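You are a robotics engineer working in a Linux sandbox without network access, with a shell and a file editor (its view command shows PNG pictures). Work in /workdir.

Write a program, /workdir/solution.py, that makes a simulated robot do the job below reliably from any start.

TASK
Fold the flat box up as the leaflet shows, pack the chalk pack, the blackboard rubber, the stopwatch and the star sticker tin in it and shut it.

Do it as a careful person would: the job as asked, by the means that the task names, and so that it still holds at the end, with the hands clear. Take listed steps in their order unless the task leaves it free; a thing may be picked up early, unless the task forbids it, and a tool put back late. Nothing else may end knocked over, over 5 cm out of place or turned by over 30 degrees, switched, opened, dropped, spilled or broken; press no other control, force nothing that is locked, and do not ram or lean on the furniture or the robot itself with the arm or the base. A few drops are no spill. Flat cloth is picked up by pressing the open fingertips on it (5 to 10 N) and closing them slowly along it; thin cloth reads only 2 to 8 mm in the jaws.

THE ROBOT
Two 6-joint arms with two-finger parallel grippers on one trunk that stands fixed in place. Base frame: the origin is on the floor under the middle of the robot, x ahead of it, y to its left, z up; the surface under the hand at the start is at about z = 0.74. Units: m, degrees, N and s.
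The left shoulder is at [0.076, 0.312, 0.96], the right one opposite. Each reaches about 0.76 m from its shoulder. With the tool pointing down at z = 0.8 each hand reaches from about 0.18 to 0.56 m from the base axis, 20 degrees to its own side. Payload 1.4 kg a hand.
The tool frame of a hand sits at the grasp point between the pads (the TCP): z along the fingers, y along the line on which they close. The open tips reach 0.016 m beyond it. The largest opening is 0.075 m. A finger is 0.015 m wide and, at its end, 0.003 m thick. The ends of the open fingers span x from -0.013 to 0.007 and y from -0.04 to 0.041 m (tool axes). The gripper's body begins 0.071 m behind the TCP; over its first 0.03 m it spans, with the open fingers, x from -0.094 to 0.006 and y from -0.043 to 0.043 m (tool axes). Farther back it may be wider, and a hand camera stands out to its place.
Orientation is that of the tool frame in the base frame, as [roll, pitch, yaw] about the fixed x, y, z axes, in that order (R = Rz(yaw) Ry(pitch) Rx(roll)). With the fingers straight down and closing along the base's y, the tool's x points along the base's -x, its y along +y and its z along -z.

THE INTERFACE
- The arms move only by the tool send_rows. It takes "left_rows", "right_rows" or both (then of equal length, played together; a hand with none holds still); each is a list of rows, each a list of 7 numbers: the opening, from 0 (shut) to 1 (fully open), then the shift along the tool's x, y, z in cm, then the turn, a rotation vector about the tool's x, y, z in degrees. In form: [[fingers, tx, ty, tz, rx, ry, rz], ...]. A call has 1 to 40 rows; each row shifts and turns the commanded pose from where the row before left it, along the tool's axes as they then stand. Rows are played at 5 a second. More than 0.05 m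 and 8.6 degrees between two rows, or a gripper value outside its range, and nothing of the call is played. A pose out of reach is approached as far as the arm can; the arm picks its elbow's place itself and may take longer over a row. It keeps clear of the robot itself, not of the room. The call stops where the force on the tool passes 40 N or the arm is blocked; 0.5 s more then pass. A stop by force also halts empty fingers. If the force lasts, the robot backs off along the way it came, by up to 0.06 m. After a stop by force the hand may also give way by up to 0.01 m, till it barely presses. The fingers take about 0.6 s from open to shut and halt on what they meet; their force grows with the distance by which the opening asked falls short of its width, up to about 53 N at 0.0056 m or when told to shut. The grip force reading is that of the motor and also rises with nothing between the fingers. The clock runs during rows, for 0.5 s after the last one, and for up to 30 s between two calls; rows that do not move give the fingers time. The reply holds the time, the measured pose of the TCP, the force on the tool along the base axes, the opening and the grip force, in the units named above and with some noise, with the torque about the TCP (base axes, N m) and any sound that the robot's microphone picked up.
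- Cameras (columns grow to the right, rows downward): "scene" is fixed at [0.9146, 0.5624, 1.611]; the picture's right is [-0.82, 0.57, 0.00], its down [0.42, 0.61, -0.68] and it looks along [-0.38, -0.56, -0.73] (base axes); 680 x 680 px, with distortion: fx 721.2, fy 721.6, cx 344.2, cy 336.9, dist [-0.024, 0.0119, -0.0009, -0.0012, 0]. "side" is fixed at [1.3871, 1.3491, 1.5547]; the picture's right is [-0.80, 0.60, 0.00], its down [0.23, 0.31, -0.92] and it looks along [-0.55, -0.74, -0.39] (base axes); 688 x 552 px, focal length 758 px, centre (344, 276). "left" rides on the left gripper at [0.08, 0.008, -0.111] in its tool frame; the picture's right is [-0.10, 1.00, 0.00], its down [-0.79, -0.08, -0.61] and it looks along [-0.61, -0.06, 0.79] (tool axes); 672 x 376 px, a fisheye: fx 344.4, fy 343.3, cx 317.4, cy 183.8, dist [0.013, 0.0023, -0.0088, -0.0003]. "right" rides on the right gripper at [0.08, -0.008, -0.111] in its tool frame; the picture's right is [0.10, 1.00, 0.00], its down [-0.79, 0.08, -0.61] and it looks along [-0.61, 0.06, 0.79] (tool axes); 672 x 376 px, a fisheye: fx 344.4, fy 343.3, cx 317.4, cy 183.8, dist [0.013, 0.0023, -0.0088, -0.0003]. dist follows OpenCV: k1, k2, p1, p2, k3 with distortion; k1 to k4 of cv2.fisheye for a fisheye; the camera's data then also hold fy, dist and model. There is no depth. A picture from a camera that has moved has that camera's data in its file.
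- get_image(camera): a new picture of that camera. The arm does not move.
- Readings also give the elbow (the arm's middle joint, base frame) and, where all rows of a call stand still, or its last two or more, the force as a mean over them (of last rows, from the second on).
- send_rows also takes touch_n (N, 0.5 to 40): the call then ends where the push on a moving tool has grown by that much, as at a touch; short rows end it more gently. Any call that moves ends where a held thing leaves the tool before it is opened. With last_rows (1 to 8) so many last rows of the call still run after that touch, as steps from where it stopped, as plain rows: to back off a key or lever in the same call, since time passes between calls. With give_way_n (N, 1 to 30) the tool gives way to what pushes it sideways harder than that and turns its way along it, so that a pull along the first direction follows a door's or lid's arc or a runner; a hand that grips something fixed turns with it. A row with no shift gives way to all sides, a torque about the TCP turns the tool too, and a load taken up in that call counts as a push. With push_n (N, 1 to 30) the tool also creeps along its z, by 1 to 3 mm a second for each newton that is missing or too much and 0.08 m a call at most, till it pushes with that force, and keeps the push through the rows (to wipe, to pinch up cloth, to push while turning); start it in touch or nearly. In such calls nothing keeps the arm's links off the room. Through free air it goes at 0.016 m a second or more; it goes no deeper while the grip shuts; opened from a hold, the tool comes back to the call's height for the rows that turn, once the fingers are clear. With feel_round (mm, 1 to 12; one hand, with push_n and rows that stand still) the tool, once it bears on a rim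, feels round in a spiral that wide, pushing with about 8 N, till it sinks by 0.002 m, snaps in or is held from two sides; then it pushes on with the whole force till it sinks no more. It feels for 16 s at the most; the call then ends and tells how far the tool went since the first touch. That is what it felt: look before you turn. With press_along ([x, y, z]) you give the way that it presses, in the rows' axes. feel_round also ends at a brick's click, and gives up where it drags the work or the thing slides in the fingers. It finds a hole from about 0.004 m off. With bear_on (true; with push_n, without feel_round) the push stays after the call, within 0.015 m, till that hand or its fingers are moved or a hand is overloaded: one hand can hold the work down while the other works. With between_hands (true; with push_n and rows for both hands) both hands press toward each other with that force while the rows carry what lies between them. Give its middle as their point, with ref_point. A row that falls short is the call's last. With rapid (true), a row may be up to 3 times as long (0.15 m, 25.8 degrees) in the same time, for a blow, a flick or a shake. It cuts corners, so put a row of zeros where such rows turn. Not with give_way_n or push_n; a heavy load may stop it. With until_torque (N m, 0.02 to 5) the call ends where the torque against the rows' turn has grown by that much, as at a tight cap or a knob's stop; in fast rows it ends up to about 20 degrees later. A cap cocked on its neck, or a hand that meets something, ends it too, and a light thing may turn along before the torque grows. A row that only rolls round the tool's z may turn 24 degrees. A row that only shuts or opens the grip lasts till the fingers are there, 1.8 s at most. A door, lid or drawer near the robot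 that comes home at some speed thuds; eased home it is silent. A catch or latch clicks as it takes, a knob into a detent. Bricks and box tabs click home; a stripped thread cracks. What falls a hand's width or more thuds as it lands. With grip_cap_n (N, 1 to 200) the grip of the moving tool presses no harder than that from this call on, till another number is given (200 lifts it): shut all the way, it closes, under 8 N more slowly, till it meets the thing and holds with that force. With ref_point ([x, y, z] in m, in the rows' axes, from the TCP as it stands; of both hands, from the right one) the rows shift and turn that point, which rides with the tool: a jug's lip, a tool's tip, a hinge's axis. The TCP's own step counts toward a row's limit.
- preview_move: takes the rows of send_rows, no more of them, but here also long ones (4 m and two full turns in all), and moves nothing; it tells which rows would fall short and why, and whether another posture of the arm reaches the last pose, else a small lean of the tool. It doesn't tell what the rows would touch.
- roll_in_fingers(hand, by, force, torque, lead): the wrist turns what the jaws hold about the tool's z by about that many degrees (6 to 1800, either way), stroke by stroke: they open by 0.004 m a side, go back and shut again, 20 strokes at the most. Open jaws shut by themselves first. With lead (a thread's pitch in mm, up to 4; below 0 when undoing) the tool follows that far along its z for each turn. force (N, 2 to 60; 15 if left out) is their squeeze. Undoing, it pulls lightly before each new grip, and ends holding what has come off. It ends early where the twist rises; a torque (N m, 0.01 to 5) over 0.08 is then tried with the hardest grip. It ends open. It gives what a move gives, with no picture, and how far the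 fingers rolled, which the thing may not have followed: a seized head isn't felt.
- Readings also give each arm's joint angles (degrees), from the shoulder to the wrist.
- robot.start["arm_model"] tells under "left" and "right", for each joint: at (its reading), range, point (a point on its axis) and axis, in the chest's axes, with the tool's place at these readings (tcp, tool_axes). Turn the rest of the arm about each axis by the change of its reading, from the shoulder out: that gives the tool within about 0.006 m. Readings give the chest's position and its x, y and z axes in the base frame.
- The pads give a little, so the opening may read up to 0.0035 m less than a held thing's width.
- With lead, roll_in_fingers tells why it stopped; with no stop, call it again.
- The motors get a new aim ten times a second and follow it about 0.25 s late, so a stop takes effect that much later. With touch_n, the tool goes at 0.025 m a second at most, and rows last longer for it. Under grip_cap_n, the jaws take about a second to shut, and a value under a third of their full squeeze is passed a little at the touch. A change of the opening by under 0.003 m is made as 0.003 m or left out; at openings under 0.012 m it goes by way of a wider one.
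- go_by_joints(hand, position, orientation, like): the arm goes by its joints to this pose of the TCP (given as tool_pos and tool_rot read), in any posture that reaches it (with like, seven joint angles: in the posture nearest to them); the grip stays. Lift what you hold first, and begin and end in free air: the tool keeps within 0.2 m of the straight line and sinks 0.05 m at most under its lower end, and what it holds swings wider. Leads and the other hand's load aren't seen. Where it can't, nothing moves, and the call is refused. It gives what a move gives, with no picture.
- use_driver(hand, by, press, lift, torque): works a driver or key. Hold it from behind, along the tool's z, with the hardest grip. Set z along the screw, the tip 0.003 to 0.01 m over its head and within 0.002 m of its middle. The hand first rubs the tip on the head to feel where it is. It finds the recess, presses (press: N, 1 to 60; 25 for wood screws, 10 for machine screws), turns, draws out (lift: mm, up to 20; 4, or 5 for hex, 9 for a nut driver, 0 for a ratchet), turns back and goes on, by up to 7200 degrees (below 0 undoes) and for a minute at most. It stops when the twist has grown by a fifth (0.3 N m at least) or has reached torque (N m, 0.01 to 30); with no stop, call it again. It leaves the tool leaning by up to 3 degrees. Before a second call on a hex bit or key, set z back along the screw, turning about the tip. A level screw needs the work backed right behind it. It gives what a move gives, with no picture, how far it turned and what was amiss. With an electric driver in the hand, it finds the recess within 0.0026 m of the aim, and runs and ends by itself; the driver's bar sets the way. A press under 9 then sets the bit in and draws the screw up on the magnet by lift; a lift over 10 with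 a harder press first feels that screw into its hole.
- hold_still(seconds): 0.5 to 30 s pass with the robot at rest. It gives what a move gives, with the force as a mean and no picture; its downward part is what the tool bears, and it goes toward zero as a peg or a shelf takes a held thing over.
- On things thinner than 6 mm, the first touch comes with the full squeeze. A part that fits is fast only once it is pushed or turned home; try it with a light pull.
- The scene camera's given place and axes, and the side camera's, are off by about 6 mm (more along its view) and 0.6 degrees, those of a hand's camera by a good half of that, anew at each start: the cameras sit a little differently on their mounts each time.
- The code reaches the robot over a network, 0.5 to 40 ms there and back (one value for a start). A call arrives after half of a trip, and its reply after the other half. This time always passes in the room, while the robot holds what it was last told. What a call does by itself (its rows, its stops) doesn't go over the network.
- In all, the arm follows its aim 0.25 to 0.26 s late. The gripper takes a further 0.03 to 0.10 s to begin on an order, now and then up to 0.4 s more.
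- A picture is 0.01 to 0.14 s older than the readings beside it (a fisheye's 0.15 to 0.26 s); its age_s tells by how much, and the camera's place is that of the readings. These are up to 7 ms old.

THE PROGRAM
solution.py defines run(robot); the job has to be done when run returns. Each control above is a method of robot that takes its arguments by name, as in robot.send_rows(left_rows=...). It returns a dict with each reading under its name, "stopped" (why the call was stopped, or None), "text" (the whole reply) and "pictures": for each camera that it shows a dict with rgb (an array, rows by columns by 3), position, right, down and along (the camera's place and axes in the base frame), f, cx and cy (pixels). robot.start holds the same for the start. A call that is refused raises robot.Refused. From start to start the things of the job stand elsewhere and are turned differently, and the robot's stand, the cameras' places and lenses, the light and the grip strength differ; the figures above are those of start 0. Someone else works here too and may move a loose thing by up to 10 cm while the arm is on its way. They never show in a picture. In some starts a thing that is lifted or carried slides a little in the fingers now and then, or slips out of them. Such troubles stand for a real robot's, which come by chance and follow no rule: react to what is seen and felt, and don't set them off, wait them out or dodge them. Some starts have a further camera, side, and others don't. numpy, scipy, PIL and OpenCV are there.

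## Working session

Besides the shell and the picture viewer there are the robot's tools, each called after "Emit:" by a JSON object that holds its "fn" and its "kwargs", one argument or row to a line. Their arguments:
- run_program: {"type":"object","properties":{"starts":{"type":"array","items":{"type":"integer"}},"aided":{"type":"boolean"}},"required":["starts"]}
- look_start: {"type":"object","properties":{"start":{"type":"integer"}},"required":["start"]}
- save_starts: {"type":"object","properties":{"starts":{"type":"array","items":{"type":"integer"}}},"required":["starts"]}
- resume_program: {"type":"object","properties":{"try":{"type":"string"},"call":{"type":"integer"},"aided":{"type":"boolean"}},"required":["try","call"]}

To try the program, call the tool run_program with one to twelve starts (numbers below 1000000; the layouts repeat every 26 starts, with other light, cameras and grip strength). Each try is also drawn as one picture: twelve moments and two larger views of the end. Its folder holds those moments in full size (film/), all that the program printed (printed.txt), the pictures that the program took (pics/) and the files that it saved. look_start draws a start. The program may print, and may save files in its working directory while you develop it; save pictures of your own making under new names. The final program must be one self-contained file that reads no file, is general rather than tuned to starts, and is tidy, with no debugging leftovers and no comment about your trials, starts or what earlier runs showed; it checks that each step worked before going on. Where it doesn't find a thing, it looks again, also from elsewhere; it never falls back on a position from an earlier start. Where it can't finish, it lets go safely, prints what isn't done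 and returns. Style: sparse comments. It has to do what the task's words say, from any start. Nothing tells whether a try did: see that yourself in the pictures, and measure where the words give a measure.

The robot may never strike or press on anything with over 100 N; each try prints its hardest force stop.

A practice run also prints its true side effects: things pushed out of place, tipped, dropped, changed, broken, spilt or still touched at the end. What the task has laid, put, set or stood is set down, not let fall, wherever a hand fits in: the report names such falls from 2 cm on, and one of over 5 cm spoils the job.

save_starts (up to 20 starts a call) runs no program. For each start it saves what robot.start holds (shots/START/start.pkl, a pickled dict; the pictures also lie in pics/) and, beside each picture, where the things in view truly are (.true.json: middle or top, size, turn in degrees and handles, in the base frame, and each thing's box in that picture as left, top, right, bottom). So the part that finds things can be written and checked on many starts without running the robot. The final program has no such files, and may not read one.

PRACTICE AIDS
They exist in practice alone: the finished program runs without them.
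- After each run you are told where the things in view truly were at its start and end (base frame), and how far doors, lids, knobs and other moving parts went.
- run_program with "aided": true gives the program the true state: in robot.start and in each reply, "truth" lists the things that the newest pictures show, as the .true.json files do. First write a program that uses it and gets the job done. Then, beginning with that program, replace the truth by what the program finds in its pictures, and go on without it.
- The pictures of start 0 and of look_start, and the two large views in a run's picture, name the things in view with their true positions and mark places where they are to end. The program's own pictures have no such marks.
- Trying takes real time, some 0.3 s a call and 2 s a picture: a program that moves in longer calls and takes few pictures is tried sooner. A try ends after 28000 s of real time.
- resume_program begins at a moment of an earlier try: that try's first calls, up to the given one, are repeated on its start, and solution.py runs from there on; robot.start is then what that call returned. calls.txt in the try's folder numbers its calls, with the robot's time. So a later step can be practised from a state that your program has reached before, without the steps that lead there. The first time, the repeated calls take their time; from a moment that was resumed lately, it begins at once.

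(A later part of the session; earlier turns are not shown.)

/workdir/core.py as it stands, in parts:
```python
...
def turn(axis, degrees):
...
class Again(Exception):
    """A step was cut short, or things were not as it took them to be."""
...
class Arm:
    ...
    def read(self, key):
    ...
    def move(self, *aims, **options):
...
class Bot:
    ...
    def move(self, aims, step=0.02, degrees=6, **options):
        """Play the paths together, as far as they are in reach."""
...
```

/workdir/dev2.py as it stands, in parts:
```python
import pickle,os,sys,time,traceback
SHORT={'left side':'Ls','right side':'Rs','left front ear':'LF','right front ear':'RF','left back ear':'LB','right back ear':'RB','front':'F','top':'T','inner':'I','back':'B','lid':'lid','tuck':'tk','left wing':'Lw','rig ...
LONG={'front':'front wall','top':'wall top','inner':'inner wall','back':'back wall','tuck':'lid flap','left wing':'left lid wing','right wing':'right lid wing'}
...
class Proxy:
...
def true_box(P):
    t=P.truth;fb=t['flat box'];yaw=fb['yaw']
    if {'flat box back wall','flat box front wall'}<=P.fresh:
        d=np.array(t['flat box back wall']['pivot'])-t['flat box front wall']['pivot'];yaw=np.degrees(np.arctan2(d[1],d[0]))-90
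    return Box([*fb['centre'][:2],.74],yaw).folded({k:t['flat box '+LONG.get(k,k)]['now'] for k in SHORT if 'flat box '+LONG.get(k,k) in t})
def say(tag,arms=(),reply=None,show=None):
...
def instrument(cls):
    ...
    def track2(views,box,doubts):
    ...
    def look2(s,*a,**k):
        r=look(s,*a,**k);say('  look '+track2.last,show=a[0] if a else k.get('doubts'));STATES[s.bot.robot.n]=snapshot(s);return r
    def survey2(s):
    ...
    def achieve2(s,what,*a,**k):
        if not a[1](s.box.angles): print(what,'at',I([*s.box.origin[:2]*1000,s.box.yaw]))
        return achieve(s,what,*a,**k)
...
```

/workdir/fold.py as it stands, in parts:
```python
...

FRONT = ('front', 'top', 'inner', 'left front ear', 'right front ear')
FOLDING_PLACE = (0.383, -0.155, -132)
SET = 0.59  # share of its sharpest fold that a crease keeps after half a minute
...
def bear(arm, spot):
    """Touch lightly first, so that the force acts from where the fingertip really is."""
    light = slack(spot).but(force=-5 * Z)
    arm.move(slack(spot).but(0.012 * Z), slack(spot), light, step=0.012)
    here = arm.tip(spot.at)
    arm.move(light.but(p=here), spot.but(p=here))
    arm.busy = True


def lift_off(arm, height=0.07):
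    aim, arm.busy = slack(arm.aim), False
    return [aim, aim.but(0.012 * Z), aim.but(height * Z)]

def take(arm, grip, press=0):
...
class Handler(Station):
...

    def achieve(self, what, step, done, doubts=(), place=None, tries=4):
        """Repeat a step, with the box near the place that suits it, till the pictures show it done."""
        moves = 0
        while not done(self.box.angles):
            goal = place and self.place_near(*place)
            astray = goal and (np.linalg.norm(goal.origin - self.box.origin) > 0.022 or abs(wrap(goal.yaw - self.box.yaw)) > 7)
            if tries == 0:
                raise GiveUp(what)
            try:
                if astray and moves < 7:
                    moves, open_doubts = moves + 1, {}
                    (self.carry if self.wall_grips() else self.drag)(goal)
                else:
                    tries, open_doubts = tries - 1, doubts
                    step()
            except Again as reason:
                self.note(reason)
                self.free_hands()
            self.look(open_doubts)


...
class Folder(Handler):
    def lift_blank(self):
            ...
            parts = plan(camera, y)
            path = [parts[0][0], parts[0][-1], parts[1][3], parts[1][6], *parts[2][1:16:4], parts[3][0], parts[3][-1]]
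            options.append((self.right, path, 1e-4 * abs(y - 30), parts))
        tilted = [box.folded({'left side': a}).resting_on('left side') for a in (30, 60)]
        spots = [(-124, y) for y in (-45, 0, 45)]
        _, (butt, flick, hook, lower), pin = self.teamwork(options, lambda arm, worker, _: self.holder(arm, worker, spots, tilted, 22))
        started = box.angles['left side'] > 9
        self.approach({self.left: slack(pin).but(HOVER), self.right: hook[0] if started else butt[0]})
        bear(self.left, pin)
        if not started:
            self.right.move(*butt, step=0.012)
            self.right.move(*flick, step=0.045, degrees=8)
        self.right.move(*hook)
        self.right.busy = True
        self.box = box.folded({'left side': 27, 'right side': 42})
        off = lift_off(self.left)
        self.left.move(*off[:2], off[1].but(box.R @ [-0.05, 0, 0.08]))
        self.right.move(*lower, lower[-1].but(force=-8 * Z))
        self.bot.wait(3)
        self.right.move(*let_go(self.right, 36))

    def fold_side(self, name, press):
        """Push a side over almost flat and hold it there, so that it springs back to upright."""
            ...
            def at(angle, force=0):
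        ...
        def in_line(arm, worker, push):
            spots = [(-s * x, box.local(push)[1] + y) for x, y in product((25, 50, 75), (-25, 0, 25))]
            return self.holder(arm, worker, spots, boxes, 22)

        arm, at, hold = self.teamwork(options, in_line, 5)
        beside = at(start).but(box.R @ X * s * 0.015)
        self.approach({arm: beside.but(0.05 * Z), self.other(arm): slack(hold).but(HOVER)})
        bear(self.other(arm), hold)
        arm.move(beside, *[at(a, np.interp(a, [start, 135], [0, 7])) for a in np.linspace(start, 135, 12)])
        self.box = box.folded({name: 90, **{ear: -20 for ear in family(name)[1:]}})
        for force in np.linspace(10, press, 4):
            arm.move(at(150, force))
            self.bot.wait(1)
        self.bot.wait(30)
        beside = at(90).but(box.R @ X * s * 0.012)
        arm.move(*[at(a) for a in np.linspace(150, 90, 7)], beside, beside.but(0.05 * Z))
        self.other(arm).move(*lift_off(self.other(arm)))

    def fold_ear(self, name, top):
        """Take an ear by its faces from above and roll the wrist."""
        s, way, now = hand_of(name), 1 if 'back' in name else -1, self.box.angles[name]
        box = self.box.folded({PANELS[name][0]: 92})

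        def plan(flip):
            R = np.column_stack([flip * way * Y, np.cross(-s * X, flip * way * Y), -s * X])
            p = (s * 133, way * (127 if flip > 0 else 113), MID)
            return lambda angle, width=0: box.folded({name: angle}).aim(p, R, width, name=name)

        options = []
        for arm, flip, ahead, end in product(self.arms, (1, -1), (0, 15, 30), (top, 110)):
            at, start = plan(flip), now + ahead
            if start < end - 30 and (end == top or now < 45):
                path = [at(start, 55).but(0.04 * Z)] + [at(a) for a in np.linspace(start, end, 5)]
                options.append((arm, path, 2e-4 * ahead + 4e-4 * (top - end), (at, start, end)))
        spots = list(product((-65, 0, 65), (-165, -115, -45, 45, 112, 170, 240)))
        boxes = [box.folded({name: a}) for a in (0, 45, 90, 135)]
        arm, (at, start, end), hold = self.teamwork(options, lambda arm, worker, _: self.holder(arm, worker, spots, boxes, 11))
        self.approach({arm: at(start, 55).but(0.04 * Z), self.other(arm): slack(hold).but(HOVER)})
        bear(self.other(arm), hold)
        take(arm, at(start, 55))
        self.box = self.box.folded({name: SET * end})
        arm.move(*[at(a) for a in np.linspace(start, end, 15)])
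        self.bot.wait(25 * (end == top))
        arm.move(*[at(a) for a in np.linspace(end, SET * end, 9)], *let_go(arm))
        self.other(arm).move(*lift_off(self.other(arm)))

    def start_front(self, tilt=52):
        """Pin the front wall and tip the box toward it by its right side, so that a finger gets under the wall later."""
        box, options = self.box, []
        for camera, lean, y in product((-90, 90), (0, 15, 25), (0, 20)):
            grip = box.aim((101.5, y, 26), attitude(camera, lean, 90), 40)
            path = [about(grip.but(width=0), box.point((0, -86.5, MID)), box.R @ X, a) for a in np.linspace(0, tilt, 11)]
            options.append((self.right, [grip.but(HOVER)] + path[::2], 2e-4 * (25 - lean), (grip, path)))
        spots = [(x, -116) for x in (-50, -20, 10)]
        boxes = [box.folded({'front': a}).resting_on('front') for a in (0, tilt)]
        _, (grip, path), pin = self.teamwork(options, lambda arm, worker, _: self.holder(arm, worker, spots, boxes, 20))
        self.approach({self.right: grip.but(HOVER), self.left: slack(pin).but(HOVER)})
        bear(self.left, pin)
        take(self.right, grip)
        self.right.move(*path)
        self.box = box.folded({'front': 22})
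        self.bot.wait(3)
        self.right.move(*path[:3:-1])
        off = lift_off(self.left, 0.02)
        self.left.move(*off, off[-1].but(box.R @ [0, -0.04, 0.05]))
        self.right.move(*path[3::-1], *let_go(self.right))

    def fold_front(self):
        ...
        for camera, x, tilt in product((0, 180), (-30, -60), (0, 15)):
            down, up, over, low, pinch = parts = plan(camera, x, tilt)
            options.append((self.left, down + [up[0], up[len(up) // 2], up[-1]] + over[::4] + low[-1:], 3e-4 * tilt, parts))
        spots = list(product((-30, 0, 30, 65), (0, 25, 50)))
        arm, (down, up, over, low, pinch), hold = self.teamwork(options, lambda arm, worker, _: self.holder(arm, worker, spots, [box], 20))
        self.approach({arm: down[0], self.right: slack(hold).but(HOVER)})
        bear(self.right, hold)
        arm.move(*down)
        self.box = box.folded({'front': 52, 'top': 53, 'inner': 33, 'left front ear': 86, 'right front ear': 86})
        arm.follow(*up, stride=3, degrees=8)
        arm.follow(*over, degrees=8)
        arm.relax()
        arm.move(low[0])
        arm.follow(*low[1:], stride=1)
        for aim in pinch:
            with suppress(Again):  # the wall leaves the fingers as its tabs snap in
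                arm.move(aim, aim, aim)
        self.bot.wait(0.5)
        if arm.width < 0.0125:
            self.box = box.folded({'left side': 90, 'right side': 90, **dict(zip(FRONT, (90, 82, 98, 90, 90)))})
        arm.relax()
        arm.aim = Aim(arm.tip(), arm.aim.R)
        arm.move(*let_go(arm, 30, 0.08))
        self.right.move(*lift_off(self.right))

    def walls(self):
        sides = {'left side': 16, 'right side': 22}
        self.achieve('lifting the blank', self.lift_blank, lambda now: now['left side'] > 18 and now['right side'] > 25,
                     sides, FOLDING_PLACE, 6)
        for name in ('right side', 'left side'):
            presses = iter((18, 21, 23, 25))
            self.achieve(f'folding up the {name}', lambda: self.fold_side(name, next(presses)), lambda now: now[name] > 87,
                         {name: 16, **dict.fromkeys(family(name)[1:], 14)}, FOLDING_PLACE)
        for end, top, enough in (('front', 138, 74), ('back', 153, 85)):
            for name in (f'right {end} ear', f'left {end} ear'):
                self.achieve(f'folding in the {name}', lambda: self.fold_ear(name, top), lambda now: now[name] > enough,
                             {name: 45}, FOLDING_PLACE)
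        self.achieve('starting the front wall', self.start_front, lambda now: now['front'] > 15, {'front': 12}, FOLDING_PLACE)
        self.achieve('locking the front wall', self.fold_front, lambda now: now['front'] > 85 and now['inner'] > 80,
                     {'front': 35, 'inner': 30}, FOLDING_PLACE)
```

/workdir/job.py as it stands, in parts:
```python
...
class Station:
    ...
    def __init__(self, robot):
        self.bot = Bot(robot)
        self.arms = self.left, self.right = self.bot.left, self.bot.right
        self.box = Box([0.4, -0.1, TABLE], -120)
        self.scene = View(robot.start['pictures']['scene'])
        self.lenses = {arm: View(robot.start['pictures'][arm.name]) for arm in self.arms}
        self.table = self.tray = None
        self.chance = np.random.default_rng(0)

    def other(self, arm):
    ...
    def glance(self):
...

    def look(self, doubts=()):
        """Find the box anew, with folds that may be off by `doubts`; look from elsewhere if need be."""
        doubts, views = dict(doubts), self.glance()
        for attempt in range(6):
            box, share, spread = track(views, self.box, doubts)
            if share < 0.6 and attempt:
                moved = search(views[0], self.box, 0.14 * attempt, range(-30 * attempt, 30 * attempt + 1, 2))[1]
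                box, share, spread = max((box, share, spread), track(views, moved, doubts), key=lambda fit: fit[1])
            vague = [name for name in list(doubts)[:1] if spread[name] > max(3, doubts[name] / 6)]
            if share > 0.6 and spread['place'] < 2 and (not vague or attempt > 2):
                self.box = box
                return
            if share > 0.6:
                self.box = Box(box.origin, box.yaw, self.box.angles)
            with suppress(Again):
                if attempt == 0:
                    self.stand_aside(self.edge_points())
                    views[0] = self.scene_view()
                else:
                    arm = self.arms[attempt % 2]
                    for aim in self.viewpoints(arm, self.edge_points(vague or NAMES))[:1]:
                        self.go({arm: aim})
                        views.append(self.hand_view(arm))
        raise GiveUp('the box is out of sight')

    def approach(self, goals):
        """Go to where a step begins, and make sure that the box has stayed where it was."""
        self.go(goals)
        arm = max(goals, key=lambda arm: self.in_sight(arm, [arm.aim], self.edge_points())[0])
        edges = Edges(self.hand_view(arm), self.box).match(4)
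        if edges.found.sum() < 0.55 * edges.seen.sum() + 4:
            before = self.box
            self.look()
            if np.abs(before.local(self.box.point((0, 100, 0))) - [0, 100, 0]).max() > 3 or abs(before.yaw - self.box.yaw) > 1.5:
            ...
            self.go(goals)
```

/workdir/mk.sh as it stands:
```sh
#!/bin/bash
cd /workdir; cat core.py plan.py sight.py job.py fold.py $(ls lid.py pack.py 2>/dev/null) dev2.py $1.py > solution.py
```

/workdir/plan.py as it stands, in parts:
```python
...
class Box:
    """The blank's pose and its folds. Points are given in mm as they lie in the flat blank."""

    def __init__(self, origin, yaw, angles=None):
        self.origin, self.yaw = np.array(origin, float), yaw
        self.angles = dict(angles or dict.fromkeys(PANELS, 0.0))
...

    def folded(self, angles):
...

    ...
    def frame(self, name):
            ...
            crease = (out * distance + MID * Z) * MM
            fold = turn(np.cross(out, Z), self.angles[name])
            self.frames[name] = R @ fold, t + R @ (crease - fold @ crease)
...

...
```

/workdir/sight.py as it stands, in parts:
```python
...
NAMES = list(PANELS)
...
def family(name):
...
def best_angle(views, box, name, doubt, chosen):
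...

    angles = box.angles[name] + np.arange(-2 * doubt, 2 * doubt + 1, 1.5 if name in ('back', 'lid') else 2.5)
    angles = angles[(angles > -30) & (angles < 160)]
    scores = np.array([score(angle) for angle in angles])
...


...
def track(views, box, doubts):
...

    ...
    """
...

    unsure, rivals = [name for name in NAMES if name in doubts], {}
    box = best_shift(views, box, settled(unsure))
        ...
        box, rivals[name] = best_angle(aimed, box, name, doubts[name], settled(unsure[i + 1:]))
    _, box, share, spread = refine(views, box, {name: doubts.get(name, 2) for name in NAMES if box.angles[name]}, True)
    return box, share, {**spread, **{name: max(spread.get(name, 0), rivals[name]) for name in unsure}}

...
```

```bash
cd /workdir && python - <<'E'
s=open('sight.py').read()
s=s.replace("angles = angles[(angles > -30) & (angles < 160)]","angles = angles[(angles > (-65 if 'ear' in name else -6)) & (angles < (100 if name == 'inner' else 125))]")
s=s.replace("unsure, rivals = [name for name in NAMES if name in doubts], {}","unsure, rivals = [name for name in NAMES if name in doubts], {}")
s=s.replace("for name in NAMES if box.angles[name]}, True)","for name in NAMES if box.angles[name] and name != 'top'}, True)")
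open('sight.py','w').write(s)
s=open('plan.py').read()
s=s.replace("fold = turn(np.cross(out, Z), self.angles[name])","fold = turn(np.cross(out, Z), self.angles['inner' if name == 'top' else name])")
s=s.replace('''Points are given in mm as they lie in the flat blank."""''','''Points are given in mm as they lie in the flat blank.

    The front wall's narrow top is taken to be folded as far as the inner wall.
    """''')
open('plan.py','w').write(s)

s=open('job.py').read()
s=s.replace('''    def look(self, doubts=()):
        """Find the box anew, with folds that may be off by `doubts`; look from elsewhere if need be."""
        doubts, views = dict(doubts), self.glance()
''','''    def expect(self, folds):
        """Folds are about to change to some angle, give or take some degrees; the first one matters most."""
        self.box = self.box.folded({name: angle for name, (angle, _) in folds.items()})
        self.doubts = {name: doubt for name, (_, doubt) in folds.items() if doubt}

    def look(self):
        """Find the box and its doubtful folds anew, from elsewhere if need be."""
        doubts, views = self.doubts, self.glance()
''')
s=s.replace('''                self.box = box
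                return
''','''                self.box, self.doubts = box, {}
                return
''')
s=s.replace("        self.table = self.tray = None\n","        self.table = self.tray = None\n        self.doubts = {}\n")
s=s.replace("max(3, doubts[name] / 6)","max(3, doubts[name] / 8)")
open('job.py','w').write(s)

s=open('fold.py').read()
s=s.replace('''    arm.busy = True


def let_go''','''    arm.busy = True
    if arm.width < 0.0012:
        raise Again('the fingers are empty')


def let_go''')
s=s.replace("def achieve(self, what, step, done, doubts=(), place=None, tries=4):","def achieve(self, what, step, done, place=None, tries=4):")
s=s.replace("moves, open_doubts = moves + 1, {}","moves += 1").replace("tries, open_doubts = tries - 1, doubts","tries -= 1").replace("self.look(open_doubts)","self.look()")
s=s.replace('''        bear(self.left, pin)
        if not started:''','''        bear(self.left, pin)
        self.expect({'left side': (27, 16), 'right side': (42, 22)})
        if not started:''').replace("        self.box = box.folded({'left side': 27, 'right side': 42})\n","")
s=s.replace('''        arm.move(beside, *[at(a, np.interp(a, [start, 135], [0, 7])) for a in np.linspace(start, 135, 12)])
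        self.box = box.folded({name: 90, **{ear: -20 for ear in family(name)[1:]}})
''','''        self.expect({name: (start, 35)})
        arm.move(beside, *[at(a, np.interp(a, [start, 135], [0, 7])) for a in np.linspace(start, 135, 12)])
        self.expect({name: (90, 20), **{ear: (-25, 20) for ear in family(name)[1:]}})
''')
s=s.replace('''        take(arm, at(start, 55))
        self.box = self.box.folded({name: SET * end})
''','''        self.expect({name: (now, 30)})
        take(arm, at(start, 68))
        self.expect({name: (SET * end, 60)})
''').replace("at(start, 55)","at(start, 68)")
s=s.replace('''        self.right.move(*path)
        self.box = box.folded({'front': 22})
''','''        self.expect({'front': (22, 12)})
        self.right.move(*path)
''')
s=s.replace('''        self.box = box.folded({'front': 52, 'top': 53, 'inner': 33, 'left front ear': 86, 'right front ear': 86})
''','''        self.expect({'front': (50, 25), 'inner': (35, 20)})
''')
s=s.replace('''        if arm.width < 0.0125:
            self.box = box.folded({'left side': 90, 'right side': 90, **dict(zip(FRONT, (90, 82, 98, 90, 90)))})
''','''        if 0.006 < arm.width < 0.0125:
            self.expect({'front': (90, 25), **dict.fromkeys(FRONT[1:] + ('left side', 'right side'), (90, 0))})
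''')
a=s.index("    def walls(self):")
s=s[:a]+'''    def walls(self):
        self.achieve('lifting the blank', self.lift_blank, lambda now: now['left side'] > 18 and now['right side'] > 25,
                     FOLDING_PLACE, 6)
        for name in ('right side', 'left side'):
            presses = iter((19, 21, 23, 25))
            self.achieve(f'folding up the {name}', lambda: self.fold_side(name, next(presses)), lambda now: now[name] > 86.5,
                         FOLDING_PLACE)
        for end, top, enough in (('front', 140, 74), ('back', 153, 85)):
            for name in (f'right {end} ear', f'left {end} ear'):
                self.achieve(f'folding in the {name}', lambda: self.fold_ear(name, top), lambda now: now[name] > enough,
                             FOLDING_PLACE, 6)
        self.achieve('starting the front wall', self.start_front, lambda now: now['front'] > 15, FOLDING_PLACE)
        self.achieve('locking the front wall', self.fold_front, lambda now: now['front'] > 82 and now['inner'] > 75,
                     FOLDING_PLACE, 1)
'''
s=s.replace("FRONT = ('front', 'top', 'inner',","FRONT = ('front', 'top', 'inner',")
open('fold.py','w').write(s)

s=open('dev2.py').read()
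s=s.replace("r=look(s,*a,**k);say('  look '+track2.last,show=a[0] if a else k.get('doubts'))","d=s.doubts;r=look(s,*a,**k);say('  look '+track2.last,show=d)")
s=s.replace("""    return Box([*fb['centre'][:2],.74],yaw).folded({k:t['flat box '+LONG.get(k,k)]['now'] for k in SHORT if 'flat box '+LONG.get(k,k) in t})""","""    a={k:t['flat box '+LONG.get(k,k)]['now'] for k in SHORT if 'flat box '+LONG.get(k,k) in t};a['inner']=a['top']=(a.get('inner',0)+a.get('top',0))/2
    return Box([*fb['centre'][:2],.74],yaw).folded(a)""").replace("'top':'T',","",1).replace("for k in SHORT if 'flat box '+LONG.get(k,k) in t};a[","for k in NAMES if 'flat box '+LONG.get(k,k) in t};a[")
s=s.replace("if not a[1](s.box.angles): print","if not a[1](s.box.angles): print")
open('dev2.py','w').write(s)
s=open('lg.py').read().replace("'top':'T',","",1);open('lg.py','w').write(s)
E
./mk.sh x2; grep -n "#2[0-9][0-9] " runs/064_start14/moves.txt | sed -n '1,28p' | cut -c1-150
```

```text
29:  . #201 t275 d(-1,4)-0 RF=-15 |l (-50,-27,2) F(-1,1,7) w0
30:  . #203 t276 d(-1,4)-0 RF=-15 |l (-51,-29,-2) F(1,-4,20) w0
31:  . #205 t280 d(-1,4)-0 Rs=138 RF=-15 |l (-51,-29,-2) F(0,-1,19) w0 |r (71,-1,32) F(6,-2,2) w0
32:  . #207 t281 d(-1,4)-0 Rs=144 |l (-51,-29,-2) F(1,-1,20) w0 |r (68,-1,27) F(8,-1,9) w0
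33:  . #210 t283 d(-1,4)-0 Rs=147 RF=-30 RB=-30 |l (-51,-29,-2) F(0,-1,19) w0 |r (67,-1,25) F(7,-2,10) w0
34:  . #213 t285 d(-1,4)-0 Rs=149 RF=-35 RB=-35 |l (-51,-29,-2) F(0,-1,20) w0 |r (66,-1,25) F(5,0,11) w0
35:  . #216 t288 d(-1,4)-0 Rs=151 RF=-44 RB=-44 |l (-51,-29,-2) F(0,0,20) w0 |r (65,-1,23) F(10,-2,10) w0
36:  . #218 t320 d(-2,5)-0 Rs=158 RF=-70 RB=-70 |l (-51,-29,-2) F(0,-2,20) w0
37:  . #220 t323 d(-2,5)-0 Rs=95 RF=-40 RB=-40 |l (-51,-29,-2) F(0,-1,20) w0 |r (120,0,88) F(0,0,-3) w0
38:  . #222 t325 d(-2,5)-0 Rs=95 RF=-40 RB=-40 |l (-50,-27,72) F(0,-4,-2) w0
39:  look v3 s0.85 #227 t327 d(-2,5)-0 Rs=94/95 RF=-38/-40 RB=-33/-40
42:  . #229 t331 d(-2,5)-0 RB=-40 |l (-168,-4,71) F(-1,4,0) w0
43:  . #231 t334 d(-2,5)-0 RB=-40 |r (51,33,74) F(4,-5,1) w0
44:  . #235 t337 d(-2,5)-0 RB=-40 |r (54,24,6) F(2,-3,8) w0
45:  . #237 t338 d(-2,5)-0 RB=-40 |r (54,25,3) F(-1,0,16) w0
46:  . #239 t342 d(2,4)+1 Ls=133 RB=-40 |l (-73,-6,27) F(-5,-4,6) w0 |r (57,26,3) F(-2,1,15) w0
47:  . #241 t342 d(2,4)+1 Ls=137 LF=-4 LB=-4 RB=-40 |l (-71,-6,23) F(-5,-3,12) w0 |r (57,26,3) F(-3,1,15) w0
48:  . #244 t345 d(2,4)+0 Ls=140 LF=-12 LB=-12 RB=-40 |l (-69,-7,21) F(-6,-3,12) w0 |r (57,26,3) F(-3,2,15) w0
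49:  . #247 t347 d(2,4)+0 Ls=143 RB=-40 |l (-68,-7,20) F(-8,-5,15) w0 |r (57,26,3) F(-2,1,14) w0
50:  . #250 t349 d(3,3)+0 Ls=147 LF=-28 LB=-27 RB=-40 |l (-66,-7,18) F(-9,-7,16) w0 |r (57,26,3) F(-3,1,16) w0
51:  . #252 t381 d(4,3)-0 Ls=160 LF=-75 LB=-75 RB=-40 |r (58,25,3) F(-2,1,15) w0
52:  . #254 t385 d(4,3)-0 Ls=96 LF=-43 LB=-43 RB=-40 |l (-119,1,87) F(0,-1,-2) w0 |r (59,25,4) F(-2,1,16) w0
53:  . #256 t387 d(4,3)-0 Ls=96 LF=-43 LB=-43 RB=-40 |r (56,25,74) F(-2,2,-3) w0
54:  look v3 s0.79 #261 t389 d(-2,4)-0 Ls=95/96 LF=-25/-43 LB=-13/-43 RB=-34/-40
57:  . #263 t395 d(-2,4)-0 LF=-43 LB=-43 RB=-40 |r (67,239,75) F(3,-4,-2) w0
58:  . #265 t397 d(-2,4)-0 RB=-40 |l (126,-117,90) F(-1,1,0) w55
59:  . #269 t400 d(-2,4)-0 RB=-40 |r (69,239,3) F(-2,2,7) w0
60:  . #271 t401 d(-2,4)-0 RB=-40 |r (70,239,2) F(-3,5,9) w0
```

Emit:
{"fn": "resume_program", "kwargs": {
  "try": "060_start14",
  "call": 135,
  "aided": true
}}

```text
start 14: the program ran to its end; ended at 610 s after 255 calls; force stops 0; side effects: none; picture: runs/065_start14/film.png
truly, at the start (base frame, m): flat box middle [0.364, -0.112, 0.741], turned -132.0 degrees; chalk pack middle [0.488, 0.113, 0.754], turned 51.0 degrees; flat box inside top [0.366, -0.113, 0.743], turned -132.0 degrees; blackboard rubber middle [0.558, 0.051, 0.754], turned 44.0 degrees; stopwatch middle [0.563, 0.197, 0.753], turned 58.0 degrees; star sticker tin middle [0.633, 0.132, 0.753], turned 33.0 degrees; flat box front wall middle [0.282, -0.038, 0.741], turned to -0.0 degrees (shut 90.0, open 0.0); flat box right side middle [0.28, -0.206, 0.741], turned to 0.0 degrees (shut 90.0, open 0.0); flat box wall top middle [0.261, -0.019, 0.741], turned to -0.0 degrees (shut 90.0, open 0.0); flat box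 left front ear middle [0.365, 0.057, 0.741], turned to -0.0 degrees (shut 90.0, open 0.0); flat box right front ear middle [0.196, -0.131, 0.741], turned to -0.0 degrees (shut 90.0, open 0.0); flat box inner wall middle [0.241, -0.001, 0.741], turned to -0.0 degrees (shut 90.0, open 0.0); flat box back wall middle [0.447, -0.187, 0.741], turned to -0.0 degrees (shut 90.0, open 0.0); flat box left side middle [0.449, -0.018, 0.741], turned to 0.0 degrees (shut 90.0, open 0.0); flat box right back ear middle [0.362, -0.28, 0.741], turned to 0.0 degrees (shut 90.0, open 0.0); desk things tray middle [0.558, 0.119, 0.746], turned 48.0 degrees
truly, at the end (base frame, m): flat box middle [0.384, -0.162, 0.742], turned -136.0 degrees; chalk pack middle [0.488, 0.113, 0.754], turned 51.0 degrees; flat box inside top [0.385, -0.163, 0.743], turned -136.0 degrees; blackboard rubber middle [0.558, 0.051, 0.754], turned 44.0 degrees; stopwatch middle [0.563, 0.197, 0.753], turned 58.0 degrees; star sticker tin middle [0.633, 0.132, 0.753], turned 33.0 degrees; flat box right back ear middle [0.384, -0.276, 0.77], turned to 91.0 degrees (shut 90.0, open 0.0); flat box right side middle [0.308, -0.235, 0.766], turned to 80.7 degrees (shut 90.0, open 0.0); flat box left front ear middle [0.377, -0.049, 0.767], turned to 83.4 degrees (shut 90.0, open 0.0); flat box inner wall middle [0.269, -0.041, 0.742], turned to 0.1 degrees (shut 90.0, open 0.0); flat box wall top middle [0.288, -0.061, 0.742], turned to -0.1 degrees (shut 90.0, open 0.0); flat box front wall middle [0.307, -0.081, 0.742], turned to 0.0 degrees (shut 90.0, open 0.0); flat box right front ear middle [0.268, -0.152, 0.77], turned to 82.9 degrees (shut 90.0, open 0.0); flat box back wall middle [0.461, -0.243,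 0.742], turned to -0.1 degrees (shut 90.0, open 0.0); flat box left side middle [0.458, -0.092, 0.766], turned to 88.7 degrees (shut 90.0, open 0.0); flat box right lid wing middle [0.452, -0.402, 0.742], turned to 0.0 degrees (shut 90.0, open 0.0)
truly, parts that move: flat box front wall turns from 90 (shut) to 0 (open) degrees: -0 at the start, -5.2 to 1.4 on the way, 0 at the end; flat box right side turns from 90 (shut) to 0 (open) degrees: 0 at the start, 0 to 149.8 on the way, 80.7 at the end; flat box wall top turns from 90 (shut) to 0 (open) degrees: -0 at the start, -0.1 to 1.4 on the way, -0.1 at the end; flat box left front ear turns from 90 (shut) to 0 (open) degrees: -0 at the start, -75.9 to 139.8 on the way, 83.4 at the end; flat box right front ear turns from 90 (shut) to 0 (open) degrees: -0 at the start, -41.3 to 139.2 on the way, 82.9 at the end; flat box inner wall turns from 90 (shut) to 0 (open) degrees: -0 at the start, -0 to 2.6 on the way, 0.1 at the end; flat box back wall turns from 90 (shut) to 0 (open) degrees: -0 at the start, -1.5 to 1.2 on the way, -0.1 at the end; flat box left side turns from 90 (shut) to 0 (open) degrees: 0 at the start, 0 to 160 on the way, 88.7 at the end
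folding up the right side at (384,-133,225)
  look v3 s0.86 #169 t241 d(-1,5)-0 Rs=88/89 RF=-21/-21 RB=-22/-21
folding up the left side at (385,-132,225)
  look v2 s0.84 #186 t261 d(-1,4)+0
  look v3 s0.81 #222 t325 d(-2,4)-0 Ls=95/96 LF=-44/-43 LB=-44/-43
folding in the right front ear at (379,-159,225)
  look v3 s0.84 #247 t356 d(-1,4)-0 RF=56/56
  look v3 s0.81 #273 t419 d(-2,4)-0 RF=83/83
folding in the left front ear at (376,-160,224)
  look v3 s0.84 #298 t453 d(-2,3)-1 LF=54/56
  look v3 s0.81 #324 t514 d(-2,5)-0 LF=83/83
folding in the right back ear at (378,-160,223)
  look v3 s0.81 #352 t581 d(-1,5)-0 RB=90/91
folding in the left back ear at (380,-159,224)
    no room for both hands
  look v3 s0.83 #361 t590 d(0,5)-0
    no room for both hands
  look v3 s0.83 #370 t598 d(0,5)-0
    no room for both hands
  look v3 s0.82 #375 t601 d(0,5)-0
    no room for both hands
  look v3 s0.81 #380 t604 d(0,5)-0
    no room for both hands
  look v3 s0.81 #385 t607 d(0,5)-0
    no room for both hands
  look v3 s0.82 #390 t610 d(0,5)-0
GiveUp('folding in the left back ear')
```

```bash
cd /workdir && awk '/folding in the right front/,/no room/' runs/065_start14/moves.txt | grep "s=\|fold\|look" | cut -c1-150 | head -50; python lay.py >/dev/null 2>&1; cat lay.py | head -20
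```

```text
folding in the right front ear at (379,-159,225)
  . #236 t340 d(-2,4)-0 Rs=93 |l (117,-125,34) F(1,2,3) w2 |r (68,240,2) F(-3,4,11) w0
  . #238 t346 d(-2,4)-0 Rs=92 RF=110 |l (60,-68,32) F(3,7,1) w2 |r (68,240,2) F(-3,4,10) w0
  look v3 s0.84 #247 t356 d(-1,4)-0 RF=56/56
  . #266 t415 d(2,2)-1 Rs=83 |l (-66,-168,4) F(0,2,8) w0 |r (81,-60,87) F(0,0,-2) w30
  . #268 t417 d(2,2)-1 Rs=83 |l (-66,-166,75) F(-1,0,-3) w0
  look v3 s0.81 #273 t419 d(-2,4)-0 RF=83/83
folding in the left front ear at (376,-160,224)
  . #289 t444 d(-3,5)-1 Ls=91 LF=110 |l (-58,-67,31) F(-1,-5,1) w2 |r (68,238,2) F(-3,3,9) w0
  . #291 t450 d(-3,5)-1 Ls=90 LF=56 |l (-58,-69,86) F(-1,-1,-2) w30 |r (68,238,2) F(-3,2,9) w0
  . #293 t451 d(-3,5)-1 Ls=90 LF=56 |r (70,237,70) F(0,0,-2) w0
  look v3 s0.84 #298 t453 d(-2,3)-1 LF=54/56
  look v3 s0.81 #324 t514 d(-2,5)-0 LF=83/83
folding in the right back ear at (378,-160,223)
  . #338 t534 d(-1,6)-0 Rs=91 F=-5 |l (-69,-168,2) F(0,3,10) w0 |r (113,111,32) F(-1,0,3) w2
  . #340 t543 d(-4,7)+1 Rs=92 RB=139 |l (-69,-168,2) F(1,2,10) w0 |r (80,65,35) F(-3,4,-1) w2
  . #342 t544 d(-4,7)+1 Rs=92 RB=152 |l (-69,-168,2) F(0,3,8) w0 |r (84,62,36) F(-4,5,1) w2
  . #343 t569 d(-4,7)+0 Rs=92 RB=152 |l (-69,-168,2) F(1,2,9) w0 |r (85,61,36) F(-2,4,0) w2
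  look v3 s0.81 #352 t581 d(-1,5)-0 RB=90/91
folding in the left back ear at (380,-159,224)
import sys
from tl import *
from core import *
exec(open('plan.py').read())
def outline(im,box,px,col):
    for k,(_,_,_,(x0,x1,y0,y1)) in PANELS.items():
        P=box.point([(x0,y0,0),(x1,y0,0),(x1,y1,0),(x0,y1,0)],k);cv2.polylines(im,[px(P)],True,col,1)
ims=[]
res=.0042
for i in range(26):
    c=load(i)['pictures']['scene']
    im=ortho(c,[0,0,.74],[0,-1,0],[1,0,0],(-.62,.64),(0,.95),res)[...,::-1].copy()
    px=lambda P:np.round(np.c_[(-P[:,1]+.62)/res,(.95-P[:,0])/res]).astype(np.int32)
    outline(im,Box([.383,-.155,.74],-132),px,(255,255,0))
    cv2.line(im,*map(tuple,px(np.array([[.164,-.35,0],[.164,.35,0]]))),(0,0,255))
    cv2.putText(im,str(i),(3,14),0,.5,(0,255,255),2);ims.append(im)
ims+=[0*ims[0]]*4
cv2.imwrite('v/a.png',np.vstack([np.hstack(ims[i:i+5]) for i in range(0,30,5)]))
```

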